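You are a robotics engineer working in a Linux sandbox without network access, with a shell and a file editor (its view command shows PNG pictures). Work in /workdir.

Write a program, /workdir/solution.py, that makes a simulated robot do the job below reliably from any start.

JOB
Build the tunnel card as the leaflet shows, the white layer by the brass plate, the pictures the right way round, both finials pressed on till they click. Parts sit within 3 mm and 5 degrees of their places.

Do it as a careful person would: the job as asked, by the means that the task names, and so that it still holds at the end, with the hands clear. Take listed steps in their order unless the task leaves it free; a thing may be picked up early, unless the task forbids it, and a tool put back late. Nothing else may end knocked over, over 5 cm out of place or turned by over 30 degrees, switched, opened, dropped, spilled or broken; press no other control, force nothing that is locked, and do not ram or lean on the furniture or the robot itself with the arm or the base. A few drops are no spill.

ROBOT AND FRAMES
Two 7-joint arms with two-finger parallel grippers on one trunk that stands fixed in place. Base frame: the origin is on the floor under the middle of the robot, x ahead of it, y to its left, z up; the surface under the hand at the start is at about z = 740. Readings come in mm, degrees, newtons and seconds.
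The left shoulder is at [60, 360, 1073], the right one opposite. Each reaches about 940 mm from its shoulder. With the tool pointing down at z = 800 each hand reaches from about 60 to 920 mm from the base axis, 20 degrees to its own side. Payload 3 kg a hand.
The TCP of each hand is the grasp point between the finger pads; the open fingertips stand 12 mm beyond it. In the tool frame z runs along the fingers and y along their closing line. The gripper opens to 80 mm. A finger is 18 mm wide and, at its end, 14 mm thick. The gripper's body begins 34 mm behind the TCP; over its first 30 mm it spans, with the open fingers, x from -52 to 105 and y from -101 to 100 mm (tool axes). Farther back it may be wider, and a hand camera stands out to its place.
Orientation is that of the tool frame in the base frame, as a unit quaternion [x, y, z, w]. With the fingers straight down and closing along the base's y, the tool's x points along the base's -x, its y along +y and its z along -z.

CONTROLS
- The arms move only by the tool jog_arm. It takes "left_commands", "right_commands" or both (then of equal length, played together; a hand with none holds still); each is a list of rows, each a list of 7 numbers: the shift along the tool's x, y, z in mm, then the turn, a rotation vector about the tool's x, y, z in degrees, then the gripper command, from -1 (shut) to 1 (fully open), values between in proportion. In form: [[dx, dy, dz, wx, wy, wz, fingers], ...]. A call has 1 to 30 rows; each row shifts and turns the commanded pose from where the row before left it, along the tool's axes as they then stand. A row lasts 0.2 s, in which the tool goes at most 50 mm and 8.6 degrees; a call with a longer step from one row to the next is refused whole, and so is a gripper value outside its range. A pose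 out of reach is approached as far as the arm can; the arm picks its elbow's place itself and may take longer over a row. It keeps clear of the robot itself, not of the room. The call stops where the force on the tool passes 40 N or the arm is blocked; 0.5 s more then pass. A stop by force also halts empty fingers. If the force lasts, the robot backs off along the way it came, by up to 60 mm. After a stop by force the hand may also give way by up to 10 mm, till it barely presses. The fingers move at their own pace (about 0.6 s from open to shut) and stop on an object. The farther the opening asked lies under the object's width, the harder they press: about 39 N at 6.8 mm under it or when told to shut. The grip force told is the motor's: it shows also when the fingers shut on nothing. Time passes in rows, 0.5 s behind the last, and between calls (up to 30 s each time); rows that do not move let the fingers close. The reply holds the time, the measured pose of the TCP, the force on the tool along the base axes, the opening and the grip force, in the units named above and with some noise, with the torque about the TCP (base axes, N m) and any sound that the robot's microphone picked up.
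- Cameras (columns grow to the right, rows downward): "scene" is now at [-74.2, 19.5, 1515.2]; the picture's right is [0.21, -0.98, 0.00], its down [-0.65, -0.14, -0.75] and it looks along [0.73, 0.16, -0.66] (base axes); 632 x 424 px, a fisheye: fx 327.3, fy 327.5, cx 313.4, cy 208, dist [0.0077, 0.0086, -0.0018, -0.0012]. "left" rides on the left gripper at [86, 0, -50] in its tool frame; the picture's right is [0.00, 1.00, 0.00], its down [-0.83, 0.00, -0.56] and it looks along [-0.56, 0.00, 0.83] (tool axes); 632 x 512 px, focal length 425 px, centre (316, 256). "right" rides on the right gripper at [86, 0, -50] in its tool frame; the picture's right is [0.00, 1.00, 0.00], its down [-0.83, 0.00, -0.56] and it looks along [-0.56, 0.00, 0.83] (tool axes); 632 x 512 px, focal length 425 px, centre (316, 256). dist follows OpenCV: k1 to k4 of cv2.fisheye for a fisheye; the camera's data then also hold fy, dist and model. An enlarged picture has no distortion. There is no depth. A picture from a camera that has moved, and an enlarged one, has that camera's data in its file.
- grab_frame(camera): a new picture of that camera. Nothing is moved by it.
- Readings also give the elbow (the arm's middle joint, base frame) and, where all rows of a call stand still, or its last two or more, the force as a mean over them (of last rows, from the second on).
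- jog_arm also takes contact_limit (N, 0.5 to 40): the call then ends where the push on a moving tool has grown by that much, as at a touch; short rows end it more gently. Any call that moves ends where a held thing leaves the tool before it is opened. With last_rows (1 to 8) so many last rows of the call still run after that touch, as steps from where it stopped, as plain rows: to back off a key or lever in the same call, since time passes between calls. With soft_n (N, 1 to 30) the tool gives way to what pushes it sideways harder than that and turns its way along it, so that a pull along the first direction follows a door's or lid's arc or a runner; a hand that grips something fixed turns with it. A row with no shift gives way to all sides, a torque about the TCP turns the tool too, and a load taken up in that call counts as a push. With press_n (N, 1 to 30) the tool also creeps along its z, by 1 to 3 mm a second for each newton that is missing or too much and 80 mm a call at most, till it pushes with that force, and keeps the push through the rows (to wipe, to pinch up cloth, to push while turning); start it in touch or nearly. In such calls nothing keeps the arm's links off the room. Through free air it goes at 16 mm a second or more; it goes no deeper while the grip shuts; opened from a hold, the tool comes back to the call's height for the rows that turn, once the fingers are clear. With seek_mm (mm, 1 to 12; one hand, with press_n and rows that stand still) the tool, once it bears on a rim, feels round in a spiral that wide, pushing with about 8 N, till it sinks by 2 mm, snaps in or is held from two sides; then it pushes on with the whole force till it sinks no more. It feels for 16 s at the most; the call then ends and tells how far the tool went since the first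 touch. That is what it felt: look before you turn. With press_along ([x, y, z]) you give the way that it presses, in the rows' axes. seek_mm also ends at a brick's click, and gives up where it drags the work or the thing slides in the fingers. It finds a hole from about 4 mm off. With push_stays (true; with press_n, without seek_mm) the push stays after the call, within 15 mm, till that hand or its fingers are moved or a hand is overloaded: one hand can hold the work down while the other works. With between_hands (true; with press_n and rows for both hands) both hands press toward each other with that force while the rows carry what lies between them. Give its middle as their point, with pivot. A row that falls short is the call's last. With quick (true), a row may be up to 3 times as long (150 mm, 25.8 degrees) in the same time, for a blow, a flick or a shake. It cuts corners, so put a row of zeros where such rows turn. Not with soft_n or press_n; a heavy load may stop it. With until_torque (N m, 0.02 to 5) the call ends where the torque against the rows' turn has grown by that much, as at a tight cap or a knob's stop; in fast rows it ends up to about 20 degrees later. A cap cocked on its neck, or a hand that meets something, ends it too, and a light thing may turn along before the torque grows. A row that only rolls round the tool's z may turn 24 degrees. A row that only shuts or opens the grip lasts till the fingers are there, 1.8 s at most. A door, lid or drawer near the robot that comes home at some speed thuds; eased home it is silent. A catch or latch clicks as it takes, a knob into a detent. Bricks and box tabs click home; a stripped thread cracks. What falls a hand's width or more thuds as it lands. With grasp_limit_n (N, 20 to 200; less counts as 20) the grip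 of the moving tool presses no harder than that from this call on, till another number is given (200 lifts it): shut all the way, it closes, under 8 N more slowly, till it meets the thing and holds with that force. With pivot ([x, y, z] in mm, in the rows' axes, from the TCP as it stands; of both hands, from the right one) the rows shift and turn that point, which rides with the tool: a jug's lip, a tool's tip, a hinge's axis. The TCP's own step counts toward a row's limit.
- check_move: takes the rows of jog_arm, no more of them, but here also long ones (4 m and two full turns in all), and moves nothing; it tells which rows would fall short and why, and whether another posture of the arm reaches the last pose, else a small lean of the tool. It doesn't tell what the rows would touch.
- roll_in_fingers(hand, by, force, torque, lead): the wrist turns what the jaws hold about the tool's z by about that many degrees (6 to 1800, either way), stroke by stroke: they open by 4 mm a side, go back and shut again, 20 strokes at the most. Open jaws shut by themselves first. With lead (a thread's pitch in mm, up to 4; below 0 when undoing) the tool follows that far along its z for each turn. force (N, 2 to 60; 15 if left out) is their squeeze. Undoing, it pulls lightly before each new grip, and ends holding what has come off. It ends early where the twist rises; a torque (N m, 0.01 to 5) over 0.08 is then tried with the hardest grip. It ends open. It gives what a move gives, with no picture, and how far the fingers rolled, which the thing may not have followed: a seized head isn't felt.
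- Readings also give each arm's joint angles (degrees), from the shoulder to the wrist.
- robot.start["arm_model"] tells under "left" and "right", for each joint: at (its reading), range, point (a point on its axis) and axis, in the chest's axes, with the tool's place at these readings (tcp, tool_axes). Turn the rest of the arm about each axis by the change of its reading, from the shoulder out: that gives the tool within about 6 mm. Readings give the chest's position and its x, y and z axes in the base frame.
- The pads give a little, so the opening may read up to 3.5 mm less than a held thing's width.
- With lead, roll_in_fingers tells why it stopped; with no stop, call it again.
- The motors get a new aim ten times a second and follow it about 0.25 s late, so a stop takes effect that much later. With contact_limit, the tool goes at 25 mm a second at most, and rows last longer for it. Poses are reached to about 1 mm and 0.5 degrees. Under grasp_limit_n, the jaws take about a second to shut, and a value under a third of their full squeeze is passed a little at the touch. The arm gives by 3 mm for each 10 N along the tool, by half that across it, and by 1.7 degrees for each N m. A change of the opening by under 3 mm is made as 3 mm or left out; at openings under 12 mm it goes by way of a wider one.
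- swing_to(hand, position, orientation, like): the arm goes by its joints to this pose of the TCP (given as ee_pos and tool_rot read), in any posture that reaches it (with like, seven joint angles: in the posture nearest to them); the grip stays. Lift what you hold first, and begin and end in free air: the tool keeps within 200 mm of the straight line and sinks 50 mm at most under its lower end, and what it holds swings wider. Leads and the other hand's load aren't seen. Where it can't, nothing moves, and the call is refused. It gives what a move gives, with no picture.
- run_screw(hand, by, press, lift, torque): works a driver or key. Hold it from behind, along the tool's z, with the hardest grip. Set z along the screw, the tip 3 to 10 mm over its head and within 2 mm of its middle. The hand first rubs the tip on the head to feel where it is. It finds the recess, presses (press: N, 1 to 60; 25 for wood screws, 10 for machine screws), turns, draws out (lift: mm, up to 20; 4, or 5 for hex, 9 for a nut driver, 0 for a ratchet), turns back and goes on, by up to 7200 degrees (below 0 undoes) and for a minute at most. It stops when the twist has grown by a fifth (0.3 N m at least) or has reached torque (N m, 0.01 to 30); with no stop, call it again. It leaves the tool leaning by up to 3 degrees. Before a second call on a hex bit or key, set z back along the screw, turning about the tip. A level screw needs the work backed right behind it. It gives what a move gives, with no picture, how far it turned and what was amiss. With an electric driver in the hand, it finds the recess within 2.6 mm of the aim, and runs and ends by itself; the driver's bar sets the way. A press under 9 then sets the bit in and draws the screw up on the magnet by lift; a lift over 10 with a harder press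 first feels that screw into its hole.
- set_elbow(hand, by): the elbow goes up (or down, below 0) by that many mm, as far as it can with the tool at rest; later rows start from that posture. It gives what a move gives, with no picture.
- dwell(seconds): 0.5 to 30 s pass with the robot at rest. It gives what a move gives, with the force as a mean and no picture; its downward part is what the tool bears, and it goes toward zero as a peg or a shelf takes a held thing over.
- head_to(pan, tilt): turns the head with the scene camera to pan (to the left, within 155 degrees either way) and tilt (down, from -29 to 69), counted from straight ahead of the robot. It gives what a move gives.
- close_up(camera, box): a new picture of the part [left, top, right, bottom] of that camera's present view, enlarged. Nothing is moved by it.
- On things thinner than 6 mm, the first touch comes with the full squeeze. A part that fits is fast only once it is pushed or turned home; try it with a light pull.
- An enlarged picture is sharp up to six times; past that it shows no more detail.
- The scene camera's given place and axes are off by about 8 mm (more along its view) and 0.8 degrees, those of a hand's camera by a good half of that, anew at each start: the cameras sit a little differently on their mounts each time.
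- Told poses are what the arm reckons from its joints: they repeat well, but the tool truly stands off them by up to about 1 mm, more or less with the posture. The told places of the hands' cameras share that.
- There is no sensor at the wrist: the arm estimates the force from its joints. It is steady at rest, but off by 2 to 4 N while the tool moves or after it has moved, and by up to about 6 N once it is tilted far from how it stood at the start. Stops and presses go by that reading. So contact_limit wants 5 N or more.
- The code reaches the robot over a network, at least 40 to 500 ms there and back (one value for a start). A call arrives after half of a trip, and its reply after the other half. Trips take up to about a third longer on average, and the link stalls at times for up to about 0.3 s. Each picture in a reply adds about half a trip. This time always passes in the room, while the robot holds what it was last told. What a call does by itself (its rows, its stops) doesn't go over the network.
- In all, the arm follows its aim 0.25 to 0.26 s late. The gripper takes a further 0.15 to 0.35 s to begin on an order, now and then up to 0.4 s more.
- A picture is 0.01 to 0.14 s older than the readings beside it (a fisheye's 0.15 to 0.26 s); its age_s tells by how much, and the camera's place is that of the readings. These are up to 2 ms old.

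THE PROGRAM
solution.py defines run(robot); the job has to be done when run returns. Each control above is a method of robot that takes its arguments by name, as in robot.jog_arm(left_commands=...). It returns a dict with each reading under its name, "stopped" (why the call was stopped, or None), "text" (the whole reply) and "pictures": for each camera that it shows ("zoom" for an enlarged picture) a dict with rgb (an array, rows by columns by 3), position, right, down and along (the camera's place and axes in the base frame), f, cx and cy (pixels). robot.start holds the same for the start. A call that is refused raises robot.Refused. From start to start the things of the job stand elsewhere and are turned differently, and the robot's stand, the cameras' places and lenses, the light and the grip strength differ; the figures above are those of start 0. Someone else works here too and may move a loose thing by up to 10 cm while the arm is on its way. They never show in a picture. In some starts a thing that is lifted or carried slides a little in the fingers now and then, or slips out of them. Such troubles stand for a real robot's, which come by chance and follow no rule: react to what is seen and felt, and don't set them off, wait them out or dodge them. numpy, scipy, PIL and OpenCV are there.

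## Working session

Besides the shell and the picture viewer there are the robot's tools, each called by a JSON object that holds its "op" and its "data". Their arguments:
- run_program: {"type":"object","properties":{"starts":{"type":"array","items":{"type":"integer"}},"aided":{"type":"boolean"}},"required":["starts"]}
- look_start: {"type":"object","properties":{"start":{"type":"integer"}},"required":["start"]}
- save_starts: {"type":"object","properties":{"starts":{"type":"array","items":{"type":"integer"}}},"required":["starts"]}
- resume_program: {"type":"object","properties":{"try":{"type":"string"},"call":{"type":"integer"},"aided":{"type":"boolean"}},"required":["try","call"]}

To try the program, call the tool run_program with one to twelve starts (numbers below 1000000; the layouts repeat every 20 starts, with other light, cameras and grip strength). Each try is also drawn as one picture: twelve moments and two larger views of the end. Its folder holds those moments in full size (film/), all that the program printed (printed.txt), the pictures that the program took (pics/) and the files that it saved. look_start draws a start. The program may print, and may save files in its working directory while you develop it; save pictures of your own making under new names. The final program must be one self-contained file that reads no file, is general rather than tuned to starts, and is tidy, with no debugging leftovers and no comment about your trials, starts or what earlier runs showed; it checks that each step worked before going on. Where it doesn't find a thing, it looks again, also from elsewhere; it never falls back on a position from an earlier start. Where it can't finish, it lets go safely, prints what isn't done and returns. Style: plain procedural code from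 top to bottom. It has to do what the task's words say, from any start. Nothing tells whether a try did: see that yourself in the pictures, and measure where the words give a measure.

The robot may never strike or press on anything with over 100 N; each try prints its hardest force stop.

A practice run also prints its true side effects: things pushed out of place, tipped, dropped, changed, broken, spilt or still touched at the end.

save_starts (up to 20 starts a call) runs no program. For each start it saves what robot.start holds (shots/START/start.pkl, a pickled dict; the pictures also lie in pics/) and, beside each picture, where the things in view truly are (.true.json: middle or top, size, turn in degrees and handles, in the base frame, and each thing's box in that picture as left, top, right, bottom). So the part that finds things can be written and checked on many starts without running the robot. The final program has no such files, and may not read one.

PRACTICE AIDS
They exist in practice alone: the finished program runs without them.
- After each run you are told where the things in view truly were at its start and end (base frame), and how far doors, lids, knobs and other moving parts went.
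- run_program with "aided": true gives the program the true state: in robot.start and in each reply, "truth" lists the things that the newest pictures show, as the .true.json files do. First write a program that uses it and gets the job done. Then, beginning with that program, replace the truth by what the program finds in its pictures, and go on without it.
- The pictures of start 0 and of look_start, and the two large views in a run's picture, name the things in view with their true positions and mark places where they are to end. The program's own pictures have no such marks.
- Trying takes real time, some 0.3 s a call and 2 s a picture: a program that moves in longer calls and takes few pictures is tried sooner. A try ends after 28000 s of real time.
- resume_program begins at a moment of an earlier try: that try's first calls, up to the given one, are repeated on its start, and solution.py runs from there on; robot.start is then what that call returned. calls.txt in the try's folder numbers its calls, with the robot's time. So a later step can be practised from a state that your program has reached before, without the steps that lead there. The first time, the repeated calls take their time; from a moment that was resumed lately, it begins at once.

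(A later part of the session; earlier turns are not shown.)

```bash
cd /workdir; cat src/e_card.py src/f_hold.py
```

```text
# ---------------------------------------------------------------- the plinth and the cameras

def calibrate(hand):
    """Finds how the hand's camera really sits, from views of the plinth from several sides."""
    sightings, outward = [], heading(S.pose['plinth'][:3, 3] - shoulder(hand))
    park(OTHER[hand])
    for turn, steep, distance in ((-75, 54, 200), (-30, 42, 330), (30, 66, 190), (75, 54, 300)):
        cross_over(hand, viewpoint(hand, ['plinth'], distance,
                                   lambda yaw, elevation: abs(yaw - outward - turn) / 8 + abs(elevation - steep) / 8))
        view = picture(hand, outline(['plinth']) * 1.3 - 0.3 * S.pose['plinth'][:3, 3])
        motion, share = fit([view], {'plinth': S.pose['plinth']}, (9, 9, 5, 0.5, 0.5, 3), S.pose['plinth'])
        if share < 0.7:
            raise Setback('the plinth is not where it was')
        seen = motion @ S.pose['plinth']
        pieces = visible_pieces(view, {'plinth': seen}, solids(skip=['plinth']))
        sightings.append((view, apply(inv(seen), pieces.mean(1)), *nearest_edges(view, pieces, 3)))

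    def plinth_at(x):
        return frame((*seen[:2, 3] + x[:2], TABLE + 20), (0, 0, heading(seen[:2, 0]) + x[2]))

    def residuals(x):
        """x: the plinth's place, the mount's error, and a small error of the arm in each view."""
        out = [x[3:9] / (5, 5, 5, 0.6, 0.6, 0.6)]
        for (view, model, points, normals, weights), wobble in zip(sightings, x[9:].reshape(-1, 6)):
            uv = pixels({**view, 'eye': view['told'] @ twist(x[3:9] + wobble)}, apply(plinth_at(x), model))
            out += [((uv - points) * normals).sum(1) * np.sqrt(weights) / 0.5, wobble / (0.3, 0.3, 0.3, 0.06, 0.06, 0.06)]
        return np.concatenate(out)

    x = least_squares(residuals, np.zeros(9 + 6 * len(sightings))).x
    x = least_squares(residuals, x, loss='soft_l1').x
    if np.abs(x[9:].reshape(-1, 6)[:, :3]).max() > 1.5:
        raise Setback('the views of the plinth disagree')
    S.mount_error[hand], S.pose['plinth'] = twist(x[3:9]), plinth_at(x)
    return [{**view, 'eye': view['told'] @ S.mount_error[hand]} for view, *_ in sightings]


def face_the_plate(views):
    """Turns the plinth's frame so that the brass plate is on its -y face."""
    evidence = []
    for view, y in itertools.product(views, (-52, 52)):
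        eye = apply(inv(S.pose['plinth']), view['eye'][:3, 3])
        spots = apply(S.pose['plinth'], [(x, y, -9) for x in (-12, -4, 4, 12, -45, -35, 35, 45)])
        if eye[1] / y > 1.8 and in_sight(view, spots, solids()).all():
            red = sample(view['image'], pixels(view, spots)[None])[0, :, 0]
            shines = np.median(red[:4]) / np.median(red[4:])
            evidence.append(np.clip(shines - 1.4, -0.4, 0.8) * np.sign(y))
    if abs(sum(evidence)) < 0.25:
        raise Setback('the brass plate was not made out')
    if sum(evidence) > 0:
        S.pose['plinth'] = S.pose['plinth'] @ frame(turn=(0, 0, 180))


def take_stock():
    """Finds the plinth, sets the cameras right by it, and notes roughly where the other parts are."""
    S.pose, views = {}, survey()
    found = [option for view in views[0::4] + views[1::4] for option in candidates('plinth', [view], False)[:1]]
    S.pose['plinth'] = max(found, key=lambda option: option[1])[0]
    S.back = S.pose['plinth'][0, 3] + 130
    face_the_plate(calibrate('left') + calibrate('right'))
    S.overview = S.first_survey = views = [{**view, 'eye': view['told'] @ S.mount_error[view['hand']]} for view in views]
    for name in list(PLACES)[1:]:
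        for pose, rating in candidates(name, views, False, kin(name))[:1]:
            if rating > 0.7:
                S.pose[name] = pose
    if {'top bar', 'first side'} <= set(S.pose) and (inv(S.pose['top bar']) @ S.pose['first side'])[1, 3] < 0:
        S.pose['top bar'] = S.pose['top bar'] @ frame(turn=(0, 0, 180))  # its rest reaches on under the sides, toward +y
    S.holders = [(pose, HOLDERS[kind(name)]) for name, pose in S.pose.items() if kind(name) in HOLDERS]
    S.back = max(S.back, outline([name for name in S.pose if kind(name) != 'finial'])[:, 0].max() + 30)
    S.built = ['plinth']


# ---------------------------------------------------------------- the card

def goals(name):
    """The poses that are right for the part on the card."""
    turns = {'bar': (0, 180), 'finial': range(0, 360, 30)}.get(kind(name), (0,))
    return [S.pose['plinth'] @ PLACES[name] @ frame(turn=(0, 0, turn)) for turn in turns]


def misfit(name):
    """How the part stands off its place: sideways, upward, and by angle."""
    d = min((untwist(inv(goal) @ S.pose[name]) for goal in goals(name)), key=norm)
    return norm(d[:2]), d[2], norm(d[3:]) * (kind(name) != 'finial') + tilt(S.pose[name]) / 3 * (kind(name) == 'finial')


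def in_place(name):
    aside, up, angle = misfit(name)
    return aside < 2.2 and abs(up) < 1.8 and angle < 2.2


def settle_card(plinth):
    """Notes the plinth's pose, and that of the parts on it."""
    S.pose['plinth'] = plinth
    S.pose.update({name: goals(name)[0] for name in S.built})


def anchored(view):
    """The view, with its eye shifted so that it shows the card where that is known to be."""
    card = {name: S.pose[name] for name in S.built}
    motion, share = fit([view], card, (2, 2, 1.2, 0.15, 0.15, 1), S.pose['plinth'])
    if share < 0.6:
        raise Setback('the card does not look as it should')
    return {**view, 'eye': inv(motion) @ view['eye']}


def find_card():
    """Measures the plinth anew, and searches for it if it has been moved; returns the close views."""
    was = S.pose['plinth']
    for attempt in range(2):
        views = look_round(nearer_hand('plinth'), S.built, 320, 3)
        if measure(views, S.built, (5, 5, 0.4, 0, 0, 3), least=0.7) or measure(views, ['plinth'], (5, 5, 0.4, 0, 0, 3)):
            settle_card(S.pose['plinth'])
            return views
        if attempt == 0:
            for name in S.built:
                del S.pose[name]
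            found = candidates('plinth', survey(), False, [was])
            plinth = found[0][0] if found else was
            settle_card(plinth @ frame(turn=(0, 0, 180 * (plinth[:2, 0] @ was[:2, 0] < 0))))
    settle_card(was)
    raise Setback('the card was not found')


def audit():
    """Looks the card over from the top down; a part that is not seen in its place no longer counts as built."""
    views = [anchored(view) for view in find_card()]
    for name in S.built[:0:-1]:
        if measure(views, [name], (1, 1, 2, 0.5, 1, 0.5), least=0.5 + doubt(name, S.pose[name], views)) and in_place(name):
            S.pose[name] = goals(name)[0]
            if kind(name) == 'bar':  # it locks in, and hides, all that is under it
                return
        else:
            S.built.remove(name)


# ---------------------------------------------------------------- taking a part and changing the grip on it

Pinch = collections.namedtuple('Pinch', 'grip thickness opening cost')  # grip: the tool's pose in the part's frame
X, Y, Z = np.eye(3)
MEETING = (490, 0, TABLE + 250)  # where the hands pass a part between them
PITCHES = range(-40, 31, 10)  # at which the fingertips still reach the table
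SLANT_LIMIT = {'side': 36, 'layer': 24, 'bar': 24, 'finial': 15}  # of the tool, as it sets the part in


def jaws(point, along, closing, depth, thickness, room, cost=0, pitches=range(-60, 61, 15)):
    """Pinches of a point: the fingers come along one axis, pitched about their closing line, and reach depth past it."""
    for y, pitch in itertools.product((closing, -closing), pitches):
        pose = frame(point)
        pose[:3, :3] = np.column_stack([np.cross(y, along), y, along])
        grip = pose @ frame(turn=(0, -pitch, 0)) @ frame((0, 0, depth - 12))
        yield Pinch(grip, thickness, thickness + room, cost + abs(pitch) / 6)


def pinches(name):
    """All the ways to take hold of the part."""
    ways, signs = [], (1, -1)
    if kind(name) == 'finial':
        for (x, y), aside in itertools.product(circle(0, 0, 1, 24)[:12], (0, 4, -4)):
            pitches = (0, 10, -10) if aside else range(-180, 180, 10)
            ways += jaws((aside * y, -aside * x, -10), -Z, x * X + y * Y, 2.5, 16, 12, 2 * abs(aside), pitches)
        for aside in (0, 4, -4):
            ways += jaws((0, aside, -7.5), X, Z, 5.5, 15, 12, abs(aside))
    elif kind(name) == 'bar':
        for x, depth in itertools.product((0, 20, -20, 38, -38), (5, 2.5)):
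            ways += jaws((x, 0, -3), -Z, Y, depth, 20, 20, abs(x) / 10 + 5 - depth)
        for a, b in itertools.product(signs, signs):
            ways += [*jaws((66 * a, 30 * b, -3), -a * X, Z, 6, 6, 22), *jaws((64 * a, 37 * b, -3), -b * Y, Z, 6, 6, 22)]
            ways += jaws((64 * a, 32 * b, -3), -Z, X, 2.5, 18, 14)
    elif kind(name) == 'side':
        ways += [*jaws((0, 0, -6), -Z, X, 12, 11, 19, 0, range(-60, 61, 10)), *jaws((0, 0, -91), Z, X, 6, 10, 19)]
        for a, b in itertools.product(signs, signs):
            ways += [*jaws((0, 38 * a, -50 + 22 * b), -a * Y, X, 8, 11, 19), *jaws((0, 28 * a, -6), -Z, X, 8, 11, 19, 4)]
            ways += jaws((0, 0, -99), a * X, Y, 4 + b, 60, 14, 1 - b, range(-45, 46, 15))
        for a in signs:
            ways += jaws((-2.5, 0, 11), a * X, Y, 2.5, 5, 12, 10, range(-45, 46, 15))
    else:
        for x in (0, 22, -22, 45, -45):
            ways += [*jaws((x, 0, -8), -Z, Y, 7, 3, 27, abs(x) / 6), *jaws((x, 0, -79), Z, Y, 6, 3, 20)]
            ways += jaws((x, 0, -5), -Z, Y, 5, 3, 11, abs(x) / 6 + 8)
        for a, z in itertools.product(signs, (-20, -42, -64)):
            ways += jaws((55 * a, 0, z), -a * X, Y, 6, 3, 16)
        for a, b, depth in itertools.product(signs, signs, (1.2, 8) if SKYLINES[name] else ()):
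            for z in (-27, -37, -47):
                ways += jaws((55 * a, 0, z), b * Y, X, depth, 10, 11, (8 - depth) / 2)
            ways += jaws((36 * a, 0, -6.35), b * Y, Z, depth, 12.7, 11, (8 - depth) / 2, (0, 15, -15))
    return ways


def between_jaws(pinch):
    """Points in the room that the fingers sweep as they shut."""
    return list(itertools.product((-9, 0, 9), np.linspace(-0.5, 0.5, 9) * pinch.opening, (-10, -3, 4, 11)))


def best_goal(hand, name, grip):
    """The goal that is easiest to reach with this grip, and its cost; 100 if the part can't be set in like this."""
    if norm(grip[:3, 3]) > 33 or slant(grip) > SLANT_LIMIT[kind(name)]:
        return None, 100

    def cost(goal):
        return max(strain(hand, goal @ grip), strain(hand, raised(goal @ grip, 110))) + backward(goal @ grip)

    goal = min(goals(name), key=cost)
    return goal, min(cost(goal), 100)


def backward(pose):
    """A cost for a tool pose whose camera stands out toward the leaflet."""
    return max(0, pose[0, 0]) * max(0, pose[0, 3] - 700) / 30


def onward(hand, name, grip):
    """The cost of all that is left to do once the hand holds the part like this."""
    if kind(name) == 'finial':
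        pitch = heading(-grip[2, [2, 0]])
        to_stand_up = 25 if abs(grip[2, 1]) > 0.7 else max(0, pitch - PITCHES[-1], PITCHES[0] - pitch) / 3
        return min(best_goal(hand, name, grip)[1], 50 + to_stand_up)
    in_the_way = apply(grip, corners(hand_boxes(20)))[:, 2].max() - 20
    return min(best_goal(hand, name, grip)[1], 45 + max(0, in_the_way) / 5)


def leaning(name, grip, lean):
    """The part's pose once the jaws have turned it by this much: a layer in its slot about its foot, else about the grip."""
    pose = S.pose[name]
    if kind(name) == 'layer' and tilt(pose) < 8:
        upright = frame(apply(pose, (0, 0, -84)), (0, 0, heading(pose[:2, 0])))
        return upright @ frame(turn=(lean / 4, 0, 0)) @ frame((0, 0, 84))
    return pose @ grip @ frame((0, 0, 7), (lean, 0, 0)) @ frame((0, 0, -7)) @ inv(grip)


def alike(a, b):
    """From 1 for two tool poses that pinch the same spot in the same way down to 0 for quite different ones."""
    return max(0, 1 - norm((a - b)[:3, 3]) / 80 - norm((a - b)[:3, 2]) - norm(np.cross(a[:3, 1], b[:3, 1])))


def cheapest(options, extra):
    """Of options that begin with their cost, the best one when a dear-to-reckon extra cost is added."""
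    best, least = None, math.inf
    for option in sorted(options, key=lambda option: option[0])[:1500]:
        if option[0] < least and (cost := option[0] + extra(*option[1:])) < least:
            best, least = option[1:], cost
    if best is None:
        raise Setback('no way to hold the part was found')
    return best


def plan(name):
    """Chooses the hand, the pinch and the lean that suit both the part's present place and its goal."""
    pose, middle, options = S.pose[name], frame(centre(name)), []
    if kind(name) == 'finial':
        S.pose[name] = frame(pose[:3, 3], (0, 0, heading(pose[:2, 2]))) @ frame(turn=(0, tilt(pose), 0))
    if kind(name) == 'bar' and tilt(pose) > 90:
        S.pose[name] = pose @ middle @ frame(turn=(180, 0, 0)) @ inv(middle)
    for pinch in pinches(name):
        rest = {}
        for lean in (0, 12, -12, 20, -20, 28, -28) if pinch.thickness < 7 else (0,):
            at = leaning(name, pinch.grip, lean) @ pinch.grip
            if slant(at) > 100 or apply(at, corners(hand_boxes(pinch.opening)))[:, 2].min() < TABLE - 4:
                continue
            rest = rest or {hand: onward(hand, name, pinch.grip) + 3 * S.parked[hand] for hand in SIGN}
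            cost = pinch.cost + abs(lean) * 0.9 + max(0, slant(at) + 5 - SLANT_LIMIT[kind(name)]) * 0.6 + backward(at)
            cost += sum(40 * alike(at, tried) for tried in S.tried)
            for hand in SIGN:
                effort = max(strain(hand, at), strain(hand, at @ frame((0, 0, -30))))
                options.append((cost + effort + rest[hand], hand, pinch, lean))

    def crowding(hand, pinch, lean):
        at, others = leaning(name, pinch.grip, lean) @ pinch.grip, solids(skip=[name])
        near, hits = (sum(clash(at @ frame((0, 0, -back)), pinch.opening, others, margin) for back in (0, 30))
                      + 5 * within(apply(at, between_jaws(pinch)), others, margin - 1).sum() for margin in (3, 0))
        hits += clash(at, pinch.opening, S.holders, -1) / 2 + clash(at, pinch.opening, [(S.pose[name], SHAPES[name]['boxes'])], 1)
        return 12 * math.sqrt(near) + 25 * math.sqrt(hits)

    return cheapest(options, crowding)


def gripping(hand, slack=0):
    return max(0.5, S.thickness[hand] - 3.8) < width(hand) < S.thickness[hand] + 2 + slack


def check_grip(hand):
    if not gripping(hand):
        raise Setback(f'the {S.held[hand]} is no longer in the fingers')


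def close_in(hand, name, pinch, part, lean=0):
    """Goes the last way to the part at this pose and shuts the fingers on it; backs off if that fails."""
    at, S.thickness[hand] = part @ pinch.grip, pinch.thickness
    if not follow(hand, [at @ frame((0, 0, -22))], 10) and feel_toward(hand, at, 5) < (7 if kind(name) == 'finial' else 4):
        if apply(at, (0, 0, 12))[2] < apply(part, extent(name))[:, 2].min() + 1:  # down to what it lies on
            feel_toward(hand, at @ frame((0, 0, 2.5)), 1)
        fingers(hand, 0)
        if gripping(hand, abs(lean) / 6):
            S.held[hand], S.hold[hand] = name, inv(tool(hand)) @ part
            return
        fingers(hand, pinch.opening)
    move(hand, [at @ frame((0, 0, -45))], 15)
    raise Setback(f'the fingers did not get hold of the {name}')


def take(name):
    hand, pinch, lean = plan(name)
    S.tried.append(leaning(name, pinch.grip, lean) @ pinch.grip)
    fingers(hand, pinch.opening)
    travel(hand, S.tried[-1] @ frame((0, 0, -40)))
    sigma = (1.5, 1.5, 1.5, 0, 0, 0) if kind(name) == 'finial' else (1.5, 1.5, 0.8, 0.7, 0.3, 0.7)
    if not measure([picture(hand, outline([name]))], [name], sigma, least=0.45):
        raise Setback(f'the {name} is not where it was')
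    S.rested, part = S.pose[name], leaning(name, pinch.grip, lean)
    close_in(hand, name, pinch, part, lean)
    move(hand, [frame(25 * part[:3, 2] if tilt(part) < 8 else (25 + 1.5 * abs(lean)) * Z) @ tool(hand)], 8)
    check_grip(hand)
    S.tried.pop()
    S.sure = tilt(S.rested) < 8 or kind(name) == 'finial'


def study(hand, name):
    """Finds out how the part sits in the fingers, even if it has swung round in them."""
    poses = [down(MEETING, yaw) for yaw in range(0, 360, 30)]
    travel(hand, min(poses, key=lambda pose: strain(hand, pose) + norm(untwist(inv(pose) @ tool(hand))[3:]) / 30))
    views = [picture(hand), *look_round(OTHER[hand], [name], 400, 2)]
    check_grip(hand)
    pads, options = tool(hand) @ frame((0, 0, 7)), []
    for swing in range(-80, 81, 20):
        pose = pads @ frame(turn=(0, swing, 0)) @ inv(pads) @ S.pose[name]
        pose = fit(views, {name: pose}, (5, 1.5, 5, 3, 8, 3), pads)[0] @ pose
        options.append((np.mean(ratings(name, pose, views, 1)) - abs(swing) / 1000, pose))
    share, pose = max(options, key=lambda option: option[0])
    if share < 0.6:
        set_down(hand)
        raise Setback(f'the {name} was not made out in the fingers')
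    if facing(name, pose, views) < -0.3:
        pose = pose @ frame(turn=(0, 0, 180))
    S.pose[name], S.hold[hand], S.sure = pose, inv(tool(hand)) @ pose, True


def hand_over(giver, name):
    """Passes the part to the other hand, in a grip that is nearer to the one needed."""
    taker, held, options = OTHER[giver], inv(S.hold[giver]), []
    for pinch in pinches(name):
        wrists = apply(held, WRIST) - apply(pinch.grip, WRIST)
        if norm(wrists) < 270 or pinch.cost > 8:
            continue
        across = frame(turn=Rotation.align_vectors([SIGN[giver] * Y], [wrists])[0].as_rotvec(degrees=True))
        cost = pinch.cost + onward(taker, name, pinch.grip) + 10 * S.rng.random() * min(S.setbacks, 2)
        for angle in range(0, 360, 20):
            part = frame(MEETING, (0, angle, 0)) @ across @ frame(-centre(name))
            slants = slant(part @ held), slant(part @ pinch.grip)
            if max(slants) < 100:
                options.append((cost + strain(giver, part @ held) + strain(taker, part @ pinch.grip) + sum(slants) / 10, pinch, part))

    def crowding(pinch, part):
        hits = clash(part @ pinch.grip, pinch.opening, [(part @ held, hand_boxes(S.thickness[giver]))], 12)
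        return 40 * math.sqrt(hits + clash(part @ pinch.grip, pinch.opening, [(part, SHAPES[name]['boxes'])], 2))

    pinch, part = cheapest(options, crowding)
    travel(giver, part @ held)
    check_grip(giver)
    fingers(taker, pinch.opening)
    for back, sigma in ((120, (3, 3, 3, 2, 2, 2)), (40, (1.5, 1.5, 1.5, 1, 1, 1))):
        cross_over(taker, S.pose[name] @ pinch.grip @ frame((0, 0, -back)))
        if not measure([picture(taker, outline([name]))], [name], sigma, tool(giver), least=0.5):
            raise Setback(f'the {name} has shifted in the fingers')
    close_in(taker, name, pinch, S.pose[name])
    S.held[giver] = None
    fingers(giver, S.thickness[giver] + 14)
    move(giver, [tool(giver) @ frame((0, 0, -120))], 20)


def set_down(hand):
    """Lays the held part on the bare table, as nearly upright (a finial) or flat as the hand can."""
    name, spot, options = S.held[hand], free_spot(), []
    for yaw, pitch in itertools.product(range(0, 360, 15), PITCHES):
        at = down(spot, yaw, pitch)
        points = apply(at @ S.hold[hand], extent(name))
        lowest = min(points[:, 2].min(), apply(at, corners(hand_boxes(width(hand) + 14)))[:, 2].min())
        at = raised(at, TABLE - lowest)
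        awry = tilt(at @ S.hold[hand]) if kind(name) == 'finial' else np.ptp(points[:, 2])
        options.append((strain(hand, at) + awry / 2 + points[:, 2].min() - lowest + abs(pitch) / 20 + clash(at, 30, solids([name])), at))
    at = min(options, key=lambda option: option[0])[1]
    travel(hand, raised(at, 20))
    feel_toward(hand, raised(at, -4), 2)
    S.held[hand] = None
    fingers(hand, width(hand) + 14)
    move(hand, [tool(hand) @ frame((0, 0, -45))], 10)
```

```bash
cd /workdir; cat src/g_job.py src/z_dev.py src/r5.py
```

```text
# ---------------------------------------------------------------- setting the parts in

DEPTH = {'side': 11, 'layer': 84, 'bar': 14, 'finial': 9}  # how far a part goes in
PATIENCE = 8  # setbacks in a row before the job is given up


def post_watcher(hand, name):
    """Brings the free hand's camera round to where it shows the held part's face and the card."""
    face = heading(S.pose[name][:, 0 if kind(name) == 'side' else 1])
    weight = 6 if kind(name) in ('side', 'layer') else 0
    cross_over(hand, viewpoint(hand, [name, name, 'plinth'], 370,
                               lambda yaw, elevation: weight * math.sin(math.radians(yaw - face)) ** 2 + elevation / 10))


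def both_views(hand, name):
    """Views of the card and the part by both hands; the card's pose is corrected by the working hand's."""
    points = outline(S.built + [name])
    own = picture(hand, points)
    measure([own], S.built, (2, 2, 0.4, 0.1, 0.1, 1.5), least=0.6)
    return [own, anchored(picture(OTHER[hand], points))]


def watch(hand, name, slack):
    """Measures the card, and how the part sits in the fingers."""
    check_grip(hand)
    sigma = np.multiply((1, 0.3, 1, 0.3, 1.2, 0.3), slack)
    if not measure(both_views(hand, name), [name], sigma, tool(hand), least=0.55):
        raise Setback(f'the {name} does not sit in the fingers as it should')
    S.hold[hand] = inv(tool(hand)) @ S.pose[name]


def press_till_click(hand):
    for force in (20, 30):
        if not S.clicked:
            jog(hand, np.zeros((12, 6)), press_n=force, press_along=(-tool(hand)[2, :3]).tolist())


def put(hand, name):
    """Sets the held part in its place, with the other hand's camera looking on."""
    depth, opening = DEPTH[kind(name)], S.thickness[hand] + 10
    on_card = inv(S.pose['plinth']) @ best_goal(hand, name, inv(S.hold[hand]))[0]
    on_card = frame((*S.rng.normal(size=2) * min(0.2 * S.setbacks, 0.6), 0)) @ on_card

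    def aim(height):
        return raised(S.pose['plinth'] @ on_card, height) @ inv(S.hold[hand])

    if not travel(hand, aim(depth + 25)):
        raise Setback(f'the arm does not reach the place of the {name}')
    post_watcher(OTHER[hand], name)
    watch(hand, name, 4)
    move(hand, [aim(depth + 25), aim(depth + 5)], 8)
    for _ in range(3):
        watch(hand, name, 1.5)
        foot = (0, 0, -depth)
        if norm((apply(S.pose[name], foot) - apply(aim(0) @ S.hold[hand], foot))[:2]) < 0.8:
            break
        move(hand, [aim(depth + 5)], 4)
    S.clicked, end = False, -1
    if kind(name) == 'layer':  # the fingers have to stay above the layers beside it
        end = 1.5 - apply(inv(S.hold[hand]), corners(hand_boxes(opening)[:2]))[:, 2].min()
    follow(hand, [aim(depth + 3), aim(end)], 4 if kind(name) == 'layer' else 2, contact_limit=7)
    if kind(name) == 'finial' and tool(hand)[2, 3] < aim(depth - 2.5)[2, 3]:
        press_till_click(hand)
    elif tool(hand)[2, 3] > aim(end + 3)[2, 3]:
        raise Setback(f'the {name} did not go in')
    watch(hand, name, 1.5)
    if misfit(name)[0] > 3.5 or misfit(name)[2] > 3:
        raise Setback(f'the {name} went in askew')
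    fingers(hand, opening)
    S.held[hand] = None
    move(hand, [raised(tool(hand), 70)], 20)
    S.pose[name] = S.pose['plinth'] @ on_card
    if not measure(both_views(hand, name), [name], (1, 1, 4, 0.7, 1.5, 0.7), least=0.55) or not in_place(name):
        raise Setback(f'the {name} is not seen in its place')
    if kind(name) == 'finial' and not S.clicked:
        raise Setback(f'the {name} did not click')


def press_home(name):
    """Pushes a part that stands proud down with the shut fingers."""
    top = apply(S.pose[name], (0, 0, 14 * (kind(name) == 'side')))
    options = [(hand, down(top + (0, 0, 13), yaw)) for hand in SIGN for yaw in range(-90, 91, 30)]
    hand, touch = min(options, key=lambda option: strain(*option) + S.parked[option[0]] + abs(option[1][1, 0]))
    fingers(hand, 0)
    travel(hand, raised(touch, 12))
    follow(hand, [raised(touch, -misfit(name)[1] - 2)], 2, contact_limit=9)
    if kind(name) == 'finial':
        S.clicked = False
        press_till_click(hand)
    move(hand, [raised(touch, 40)], 15)
    if not inspect(name) or not in_place(name):
        raise Setback(f'the {name} does not go home')


def build_in(name):
    """Brings one part into its place, from wherever it now is."""
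    for _ in range(10):
        hand = next((hand for hand in SIGN if S.held[hand] == name), None)
        if not hand:
            locate(name)
            aside, up, angle = misfit(name)
            if in_place(name) and kind(name) != 'finial':
                return
            if aside < 3 and angle < 4 and up < 12 and S.setbacks < 3:
                return press_home(name)
            take(name)
        elif not S.sure:
            study(hand, name)
        elif best_goal(hand, name, inv(S.hold[hand]))[1] < 60:
            return put(hand, name)
        elif kind(name) == 'finial':
            set_down(hand)
        else:
            hand_over(hand, name)
    raise Setback(f'the {name} could not be brought into the right grip')


def take_note_of_losses():
    """Opens a hand that has lost its part; that may have fallen back to where it was taken from, or into its place."""
    for hand, name in S.held.items():
        if name:
            jog(hand, np.zeros((2, 6)))
        if name and not gripping(hand):
            fell = S.pose.pop(name)
            S.hints[name], S.held[hand], S.searches = [fell], None, 0
            S.pose.update({name: pose for pose in (S.rested, goals(name)[0]) if norm((pose - fell)[:2, 3]) < 50})
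            fingers(hand, width(hand) + 14)


def run(robot):
    S.robot, S.reply, S.rng = robot, robot.start, np.random.default_rng(0)
    S.grip, S.mount_error = {hand: 1.0 for hand in SIGN}, {hand: np.eye(4) for hand in SIGN}
    S.parked, S.held = {hand: False for hand in SIGN}, {hand: None for hand in SIGN}
    S.hold, S.thickness, S.pose, S.table_colour, S.hints = {}, {}, {}, {}, collections.defaultdict(list)
    S.built, S.tried, S.clicked, S.setbacks, S.searches = [], [], False, 0, 0
    work()


def work():
    troubled = False
    for _ in range(36):
        name = next((name for name in PLACES if name not in S.built), None)
        try:
            if S.setbacks:
                take_note_of_losses()
            if not S.built:
                take_stock()
            elif not name or (troubled and S.setbacks in (0, 2, 5)):
                audit()
                troubled = False
                if len(S.built) == len(PLACES):
                    break
                continue
            else:
                build_in(name)
                S.built.append(name)
                settle_card(S.pose['plinth'])
            S.setbacks, S.searches, S.tried = 0, 0, []
        except (Setback, S.robot.Refused) as trouble:
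            print('Setback:', trouble)
            S.setbacks, S.sure, troubled = S.setbacks + 1, False, bool(S.built)
            if S.setbacks > PATIENCE:
                break
    for hand in [*SIGN] * 2:
        try:
            take_note_of_losses()
            if S.held[hand]:
                set_down(hand)
            park(hand)
        except (Setback, S.robot.Refused) as trouble:
            print('Setback:', trouble)
    print('Not done:', [name for name in PLACES if name not in S.built])


# ======== development hooks
import pickle, time, traceback, sys, os
np.set_printoptions(precision=2, suppress=True, linewidth=200)
_print = print
def print(*a, **k):
    if 'file' in k: return _print(*a, **k)
    with open('log.txt', 'a') as f: _print(*a, file=f)
    if str(a[0]).startswith(('Setback', 'Not done')): _print(*[str(x)[:130] for x in a], 'c', D.calls)
D = types.SimpleNamespace(n=0, truth={}, last=[], t0=time.time(), calls=0, quiet=False)
class Spy:
    def __init__(s, r): s.r = r; s.start = r.start; s.Refused = r.Refused; s.note(r.start)
    def note(s, out):
        if out.get('truth') is not None:
            D.last = out['truth'] if isinstance(out['truth'], list) else out['truth'].get('things', [])
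        for line in out.get('text', '').split('\n'):
            if 'heard' in line.lower(): print('    [heard]', line, 'c', D.calls)
        if out.get('stopped'): print('    [stopped]', out['stopped'][:150], 't', out.get('t'), 'c', D.calls)
    def __getattr__(s, k):
        f = getattr(s.r, k)
        def g(**kw):
            out = f(**kw); D.calls += 1; s.note(out); return out
        return g
def truth_pose(t):
    n = t['name']; up = 10 if 'plinth' in n else 42.3 if 'side' in n else 42 if 'layer' in n else 3.5 if 'bar' in n else 7.8
    return frame(np.add(t['centre'], (0, 0, up)), (0, 0, t['yaw']))
def mine(t):
    n = t['name']
    return 'plinth' if 'plinth' in n else 'side' if 'grooved' in n else 'finial' if 'finial' in n else 'top bar' if n == 'top bar' else n.split()[0] + ' layer' if n.endswith(' layer') else None
def from_truth(): pass
_picture, _fit, _run, _jog = picture, fit, run, jog
def jog(hand, rows, **o):
    why = _jog(hand, rows, **o)
    print(hand, D.calls, len(rows), untwist(tool(hand)).round(1), np.round(S.reply[hand + '_joint angles']), round(arm_state(hand, tool(hand))[0]), np.array(S.reply[hand + '_contact_force']), width(hand), why, file=open('jog.txt', 'a'))
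    return why
def picture(hand, points=None):
    v = _picture(hand, points); D.n += 1; v['n'] = D.n; v['truth'] = list(D.last)
    pickle.dump({**v, 'image': cv2.imencode('.jpg', np.clip(v['image'] + .5, 0, 255).astype(np.uint8)[:, :, ::-1], [cv2.IMWRITE_JPEG_QUALITY, 97, cv2.IMWRITE_JPEG_SAMPLING_FACTOR, cv2.IMWRITE_JPEG_SAMPLING_FACTOR_444])[1], 'poses': dict(S.pose), 'table_colour': dict(S.table_colour), 'built': list(S.built)}, open(f'v{D.n:03d}.pkl', 'wb'))
    return v
def versus(name, pose, views):
    c = apply(pose, centre(name) + (0, 0, 0)); near = [t for v in views for t in v['truth'] if mine(t) and mine(t) in name]
    if not near: return ''
    t = min(near, key=lambda t: norm(c - t['centre']))
    return f"vs {(c - t['centre']).round(1)} tilt {tilt(pose):.0f}/{t['tilt']} yaw {heading(pose[:, 0]):.0f}/{t['yaw']:.0f}"
def fit(views, poses, sigma, about):
    motion, share = _fit(views, poses, sigma, about)
    if D.quiet: return motion, share
    new = {n: motion @ p for n, p in poses.items()}; first = list(poses)[0]; counts = []
    for view in views:
        im = cv2.imread(f"o{view['n']:03d}.jpg") if len(poses) == 1 and first != 'plinth' and first in S.held.values() and len(views) < 3 and os.path.exists(f"o{view['n']:03d}.jpg") else None
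        if im is None: im = np.clip(view['image'], 0, 255).astype(np.uint8)[:, :, ::-1].copy()
        pieces = visible_pieces(view, new, solids(skip=poses)); counts.append(len(pieces))
        if len(pieces):
            pts, nn, w = nearest_edges(view, pieces, 3); uv = pixels(view, pieces).mean(1); ok = (w > 0) & (abs(((pts - uv) * nn).sum(1)) < 1.5)
            for p, o in zip(uv, ok): cv2.circle(im, (int(p[0]), int(p[1])), 2, (0, 255, 0) if o else (255, 0, 255), -1)
        cv2.imwrite(f"o{view['n']:03d}.jpg", im)
    print(f"    v{[v['n'] for v in views]} {first}{'+' * (len(poses) - 1)} {share:.2f}/{counts} d", untwist(inv(about) @ motion @ about).round(1), versus(first, new[first], views))
    return motion, share
_candidates = candidates
def candidates(name, views, anyhow, hints=()):
    for v in views:
        if 'new' in v and not os.path.exists(f"n{v['n']:03d}.png"): cv2.imwrite(f"n{v['n']:03d}.png", (v['new'] * 255).astype(np.uint8))
    D.quiet = True; out = _candidates(name, views, anyhow, hints); D.quiet = False
    print('  cand', name, anyhow, [v['n'] for v in views], *[f'| {r:.2f} {versus(name, p, views)}' for p, r in out[:3]])
    return out
_ratings = ratings
def ratings(*a):
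    q = D.quiet; D.quiet = True; out = _ratings(*a); D.quiet = q
    return out
def brief(x):
    if isinstance(x, np.ndarray) and x.shape == (4, 4): return str(untwist(x).round(1))
    if isinstance(x, (list, tuple)): return '(' + ' '.join(brief(y) for y in x[:6]) + ')'
    return f"v{x['n']}" if isinstance(x, dict) else f'{x:.2f}' if isinstance(x, float) else str(x)
def traced(n, before=True):
    f = globals()[n]
    def g(*a, **k):
        if before:
            print(' ', n, brief(a), 'c', D.calls, 't', S.reply['t'])
            if n in ('build_in', 'audit'): pickle.dump({k: v for k, v in vars(S).items() if k not in ('robot', 'reply')}, open(f's{D.calls:04d}.pkl', 'wb'))
        out = f(*a, **k)
        if not before: print('   ', n, brief(a), '->', brief(out))
        return out
    globals()[n] = g
for n in ('build_in', 'audit', 'put', 'take', 'press_home', 'take_stock', 'survey', 'press_till_click', 'study', 'hand_over', 'set_down', 'drag_to_edge', 'turn_over'):
    if n in globals(): traced(n)
_travel = travel
def travel(hand, goal):
    ok = _travel(hand, goal)
    if not ok: print('    [short]', hand, untwist(inv(goal) @ tool(hand)).round(1), np.round(S.reply[hand + '_joint angles']), 'c', D.calls)
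    return ok
for n in ('plan', 'inspect', 'misfit', 'ratings'):
    if n in globals(): traced(n, False)
DROPS = {}
_jog2 = jog
def jog(hand, rows, **o):
    name = S.held[hand]
    if name in DROPS and not o and np.abs(rows).sum() > 1:
        DROPS[name] -= len(rows)
        if DROPS[name] < 0:
            k = len(rows) + DROPS.pop(name)
            if k > 26: _jog2(hand, rows[:k - 2]); rows = rows[k - 2:]; k = 2
            g = (width(hand) + 14) / 40 - 1
            S.reply = S.robot.jog_arm(**{hand + '_commands': [[*map(float, r), -1.0 if i < k else g] for i, r in enumerate([*rows[:k + 3], *np.zeros((1, 6))])]})
            _jog2(hand, np.zeros((5, 6))); print('    [test drop]', name, S.pose[name][:3, 3].round())
            return 'the held thing left the tool'
    return _jog2(hand, rows, **o)
def resumed(robot, state):
    vars(S).update(pickle.load(open(state, 'rb')))
    robot.start = dict(robot.start); robot.start.setdefault('arm_model', pickle.load(open('/workdir/shots/0/start.pkl', 'rb'))['arm_model'])
    if not hasattr(S, 'first_survey'):
        S.first_survey = [pickle.load(open(os.path.dirname(state) + f'/v{n:03d}.pkl', 'rb')) for n in range(1, 9)]
        for v in S.first_survey: v['image'] = cv2.imdecode(v['image'], 1)[:, :, ::-1].astype(np.float32); v['eye'] = v['told'] @ S.mount_error[v['hand']]
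    if not hasattr(S, 'searches'):
        S.searches = 0; H = S.holders; side = H[0][0]; bar = H[-1][0]
        if (inv(bar) @ side)[1, 3] < 0: bar = bar @ frame(turn=(0, 0, 180))
        S.holders = [(p, HOLDERS['side']) for p, b in H[:2]] + H[2:-1] + [(bar, HOLDERS['bar'])]
    S.robot, S.reply = robot, robot.start; D.calls = int(state[-8:-4])
def run(robot):
    try: _run(Spy(robot))
    except Exception: traceback.print_exc(file=sys.stdout)
    _print('end t', S.reply['t'], 'real', round(time.time() - D.t0), 'calls', D.calls)
PATIENCE = 5
_work = work
def work():
    rng = np.random.default_rng(int(abs(sum(S.robot.start['right_ee_pos']) * 1000 + S.robot.start['pictures']['scene']['rgb'].sum())) % 2 ** 31)
    names = list(PLACES)
    for name in names[1:]:
        if rng.random() < 0.65 and 'yellow' not in name: DROPS[str(name)] = int(rng.integers(5, 26))
    print('Setback plan', {k[:8]: v for k, v in DROPS.items()})
    for _ in range(4):
        _work()
        left = [n for n in PLACES if n not in S.built]
        if not left or kind(left[0]) in ('side', 'plinth', 'bar'): break
        S.skipped = getattr(S, 'skipped', []) + [left[0]]; del PLACES[left[0]]; S.setbacks = 0; S.tried = []
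    print('Not done: skipped', getattr(S, 'skipped', []))
_print0 = print
def print(*a, **k):
    if 'file' not in k and str(a[0]).startswith('Setback') and 'plan' not in str(a[0]):
        with open('log.txt', 'a') as f: _print(*a, 'c', D.calls, file=f)
    else: _print0(*a, **k)
```

```bash
cd /workdir; grep -n "red" runs/026_start137/log.txt | cut -c1-260 | head -120
```

```text
1:Setback plan {'first si': 7, 'second s': 7, 'red laye': 15, 'blue lay': 11, 'green la': 17, 'white la': 9, 'top bar': 11, 'second f': 10}
20:  cand red layer False [1, 2, 3, 4, 5, 6, 7, 8] | 0.85 vs [0.1 0.3 0.1] tilt 0/0 yaw -95/-94 | 0.54 vs [ 0.6 33.2  0.9] tilt 1/0 yaw 88/-94 | 0.26 vs [ -4.6 -65.9   0. ] tilt 1/0 yaw -93/-94
229:  build_in (red layer) c 244 t 570.3
230:    v[93, 94] red layer 0.86/[145, 91] d [-0.7  0.6  0.1 -0.2  0.  -0. ] vs [0.8 0.9 0.3] tilt 0/0 yaw -95/-94
231:    v[93, 94] red layer 0.77/[144, 96] d [ 0.6 -0.7  0.2  0.1 -0.  -0. ] vs [0.8 0.9 0.3] tilt 0/0 yaw 85/-94
232:    ratings (red layer [494.8 178.9 833.3   0.    0.1 -94.6] (v93 v94) 0.70) -> (0.88 0.85)
233:    inspect (red layer) -> True
234:    misfit (red layer) -> (192.18 -11.19 95.64)
235:    misfit (red layer) -> (192.18 -11.19 95.64)
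236:  take (red layer) c 249 t 581.6
237:    plan (red layer) -> (left ([  0.   0.  -3.   0. 180.   0.] 3 30 0.00) 0)
238:    v[95] red layer 0.95/[80] d [ 0.4  0.3  0.  -0.2 -0.  -0. ] vs [0.9 0.5 0.3] tilt 0/0 yaw -95/-94
239:  put (left red layer) c 256 t 594.5
240:    [test drop] red layer [532.  36. 974.]
242:  build_in (red layer) c 260 t 603.3
243:    v[96, 97] red layer 0.36/[64, 84] d [ 0.1  1.  -2.9 -0.2 -0.5 -0.3] vs [-141.1  -55.1   48.6] tilt 1/90 yaw 170/-6
244:    v[96, 97] red layer 0.39/[63, 82] d [-0.1 -1.  -2.4 -0.1  0.3 -0.3] vs [-141.1  -55.1   49. ] tilt 0/90 yaw -10/-6
245:    ratings (red layer [543.2  -8.2 842.   -0.    0.4 -10.5] (v96 v97) 0.70) -> (-0.29 0.07)
246:    v[96, 97] red layer 0.78/[42, 78] d [-0.6 12.5  0.6 -3.3 -0.1  0.5] vs [-142.5  -66.6   52. ] tilt 3/90 yaw 170/-6
247:    v[96, 97] red layer 0.79/[35, 82] d [ -1.9 -12.1   0.6   3.9   0.3   0.4] vs [-144.9  -65.7   52.1] tilt 4/90 yaw -10/-6
248:    ratings (red layer [538.8 -21.5 845.    3.9  -0.1  -9.8] (v96 v97) 0.70) -> (0.12 -0.23)
249:    v[96, 97] red layer 0.76/[51, 54] d [-4.2 26.   0.4 -4.  -0.1  0.5] vs [-141.3  -80.4   51.8] tilt 4/90 yaw 170/-6
250:    v[96, 97] red layer 0.91/[60, 42] d [ -1.9 -14.9   0.5   0.1   0.2   0.4] vs [-145.4  -68.4   51.9] tilt 0/90 yaw -10/-6
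251:    ratings (red layer [538.8 -21.6 844.9   0.2   0.2  -9.8] (v96 v97) 0.70) -> (-1.00 -0.97)
252:    inspect (red layer) -> False
254:  cand red layer False [98, 99, 100, 101, 102, 103, 104, 105] | 0.24 vs [-55.5 -29.   40.1] tilt 1/90 yaw 55/-6 | 0.07 vs [-69.5  37.   40.3] tilt 3/90 yaw 84/-6 | 0.01 vs [-27.2 -43.1  39.3] tilt 1/90 yaw -32/-6
255:  cand red layer True [98, 99, 100, 101, 102, 103, 104, 105] | 0.87 vs [-1.6  0.4  0.3] tilt 91/90 yaw -6/-6 | 0.54 vs [27.3 -2.8 -4.7] tilt 90/90 yaw 174/-6 | 0.24 vs [-59.8 -17.9  -4.8] tilt 85/90 yaw 24/-6
256:    v[106, 107] red layer 0.84/[149, 160] d [ 1.3 -0.5  0.8  0.6  0.1 -0.9] vs [-0.2  1.1  0.5] tilt 90/90 yaw -6/-6
257:    v[106, 107] red layer 0.67/[144, 159] d [-1.4  0.4  0.8 -0.7 -0.1 -0.9] vs [-0.1  1.1  0.5] tilt 90/90 yaw 174/-6
258:    v[106, 107] red layer 0.64/[133, 140] d [ 1.4  0.4 -0.9  0.7 -0.1  0.9] vs [-0.1  1.2  0.4] tilt 90/90 yaw -6/-6
259:    v[106, 107] red layer 0.66/[131, 140] d [-1.3 -0.5 -0.9 -0.7  0.   0.9] vs [-0.1  1.2  0.5] tilt 90/90 yaw 174/-6
260:    ratings (red layer [688.3  89.8 751.6 -89.   12.6   3. ] (v106 v107) 0.70) -> (0.89 0.91)
261:    inspect (red layer) -> True
262:    misfit (red layer) -> (174.60 -92.81 170.12)
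263:    misfit (red layer) -> (174.60 -92.81 170.12)
264:  take (red layer) c 290 t 697.0
265:    plan (red layer) -> (left ([ 36.  -10.8  -6.4 -90.   -0.   -0. ] 12.70 23.70 3.40) 0)
266:    v[108] red layer 0.76/[105] d [-0.1 -0.5 -0.5  0.2  0.  -0. ] vs [-0.2  0.6  0.9] tilt 90/90 yaw -6/-6
267:Setback: the fingers did not get hold of the red layer c 298
281:  build_in (red layer) c 305 t 736.0
282:    v[112, 113] red layer 0.87/[143, 142] d [ 0.   0.2  0.7 -0.2 -0.1 -0.1] vs [-0.2  1.3  0.7] tilt 90/90 yaw -6/-6
283:    v[112, 113] red layer 0.71/[141, 143] d [-0.1 -0.2  0.8  0.2  0.1 -0.1] vs [-0.1  1.3  0.7] tilt 90/90 yaw 174/-6
284:    v[112, 113] red layer 0.62/[130, 161] d [ 0.1 -0.2 -0.9 -0.1  0.1  0.1] vs [-0.1  1.5  0.7] tilt 90/90 yaw -6/-6
285:    v[112, 113] red layer 0.62/[131, 162] d [-0.1  0.2 -0.9  0.1 -0.1  0.1] vs [-0.1  1.4  0.7] tilt 90/90 yaw 174/-6
286:    ratings (red layer [688.3  90.1 751.8 -89.1  12.4   2.9] (v112 v113) 0.70) -> (0.88 0.91)
287:    inspect (red layer) -> True
288:    misfit (red layer) -> (176.50 -92.31 170.49)
289:    misfit (red layer) -> (176.50 -92.31 170.49)
290:  take (red layer) c 310 t 751.9
291:    plan (red layer) -> (left ([ 33.2 -10.4  -6.4 -89.4  11.8 -11.8] 12.70 23.70 5.90) 0)
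292:    v[114] red layer 0.93/[100] d [ 0.  -0.6 -0.4  0.7  0.   0.1] vs [-0.2  0.9  0.8] tilt 89/90 yaw -6/-6
294:Setback: the fingers did not get hold of the red layer c 317
295:  build_in (red layer) c 317 t 771.3
296:    v[115, 116] red layer 0.86/[148, 140] d [ 0.1  0.7  0.2 -0.6 -0.  -0. ] vs [-0.2  1.1  0.2] tilt 90/90 yaw -6/-6
297:    v[115, 116] red layer 0.72/[144, 141] d [-0.1 -0.7  0.3  0.6  0.  -0.1] vs [-0.2  1.2  0.1] tilt 90/90 yaw 174/-6
298:    v[115, 116] red layer 0.63/[138, 160] d [ 0.1 -0.7 -0.4 -0.6  0.   0.1] vs [-0.2  1.3  0.2] tilt 90/90 yaw -6/-6
299:    v[115, 116] red layer 0.62/[136, 161] d [-0.1  0.7 -0.4  0.6 -0.   0.1] vs [-0.2  1.3  0.2] tilt 90/90 yaw 174/-6
300:    ratings (red layer [688.3  89.9 751.3 -89.   12.5   2.9] (v115 v116) 0.70) -> (0.85 0.88)
301:    inspect (red layer) -> True
302:    misfit (red layer) -> (176.37 -92.77 170.48)
303:    misfit (red layer) -> (176.37 -92.77 170.48)
304:  take (red layer) c 321 t 781.9
305:    plan (red layer) -> (left ([ 36.  -10.8  -6.4 -90.   -0.   -0. ] 12.70 23.70 3.40) 0)
306:    v[117] red layer 0.79/[106] d [-0.3 -0.6 -0.9  0.1  0.   0.1] vs [-0.6  0.3  0.7] tilt 90/90 yaw -6/-6
307:Setback: the fingers did not get hold of the red layer c 330
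308:  build_in (red layer) c 330 t 806.0
310:  cand red layer False [118, 119, 120, 121, 122, 123, 124, 125] | 0.22 vs [-51.8  27.7  40.5] tilt 1/90 yaw 70/-7 | 0.19 vs [-33.7  41.6  40.1] tilt 1/90 yaw 64/-7 | 0.17 vs [-16.9  76.9  40.1] tilt 1/90 yaw 82/-7
311:  cand red layer True [118, 119, 120, 121, 122, 123, 124, 125] | 0.85 vs [-0.8  0.3 -0.7] tilt 90/90 yaw -7/-7 | 0.51 vs [24.2 -2.7 -5.3] tilt 90/90 yaw 173/-7 | 0.21 vs [-57.4 -15.4  -6.8] tilt 86/90 yaw 20/-7
312:    v[126, 127] red layer 0.77/[135, 144] d [ 0.7 -0.7  0.4  0.3 -0.3 -0.5] vs [-0.   0.6 -0.1] tilt 90/90 yaw -7/-7
313:    v[126, 127] red layer 0.62/[133, 149] d [-0.6  0.9  0.5 -0.3  0.3 -0.4] vs [-0.   0.8  0. ] tilt 90/90 yaw 173/-7
314:    v[126, 127] red layer 0.56/[135, 133] d [ 0.6  1.  -0.7  0.2  0.2  0.4] vs [-0.   1.   0.1] tilt 90/90 yaw -7/-7
315:    v[126, 127] red layer 0.56/[132, 134] d [-0.5 -1.  -0.7 -0.2 -0.2  0.4] vs [-0.1  1.   0.1] tilt 90/90 yaw 173/-7
316:    ratings (red layer [688.1  85.3 750.9 -89.   13.    2. ] (v126 v127) 0.70) -> (0.81 0.83)
317:    inspect (red layer) -> True
318:    misfit (red layer) -> (173.71 -93.16 171.23)
319:    misfit (red layer) -> (173.71 -93.16 171.23)
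320:  take (red layer) c 354 t 884.0
321:    plan (red layer) -> (left ([ 33.2 -10.4  -6.4 -89.4  11.8 -11.8] 12.70 23.70 5.90) 0)
322:    v[128] red layer 0.93/[100] d [-0.3 -1.3  0.   0.5  0.1  0.2] vs [-0.2  0.7  0.8] tilt 89/90 yaw -7/-7
324:Setback: the fingers did not get hold of the red layer c 360
338:  build_in (red layer) c 367 t 920.0
339:    v[132, 133] red layer 0.87/[148, 152] d [ 0.1  0.4  0.5 -0.5  0.   0.2] vs [-0.1  1.2  0.4] tilt 90/90 yaw -7/-7
340:    v[132, 133] red layer 0.70/[143, 154] d [-0.1 -0.4  0.5  0.4 -0.   0.2] vs [-0.1  1.2  0.4] tilt 90/90 yaw 173/-7
341:    v[132, 133] red layer 0.64/[135, 129] d [ 0.1 -0.5 -0.6 -0.6 -0.1 -0.2] vs [-0.1  1.3  0.3] tilt 90/90 yaw -7/-7
342:    v[132, 133] red layer 0.65/[133, 131] d [-0.1  0.5 -0.7  0.6  0.1 -0.2] vs [-0.1  1.3  0.3] tilt 90/90 yaw 173/-7
343:    ratings (red layer [688.1  85.8 751.5 -88.9  13.4   2.2] (v132 v133) 0.70) -> (0.86 0.91)
344:    inspect (red layer) -> True
345:    misfit (red layer) -> (173.83 -92.59 171.08)
346:    misfit (red layer) -> (173.83 -92.59 171.08)
347:  take (red layer) c 372 t 935.1
348:    plan (red layer) -> (left ([-55.  -10.8 -37.  -69.3  69.3  69.3] 10 21 3.40) 0)
349:    v[134] red layer 0.90/[98] d [-0.2 -0.  -0.3  0.2  0.  -0.2] vs [-0.4  0.9  0.3] tilt 90/90 yaw -7/-7
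350:Setback: the fingers did not get hold of the red layer c 380
351:Not done: ['red layer', 'blue layer', 'green layer', 'white layer', 'top bar', 'first finial', 'second finial']
637:    [stopped] stopped in row 11 (left hand): the held thing left the tool; the commanded pose is now the measured one t 1666.9 c 661
638:Setback: the left arm stopped: stopped in row 11 (left hand): the held thing left the tool; the commanded pose is now the measured one c 661
907:Not done: skipped ['red layer', 'second finial']
```

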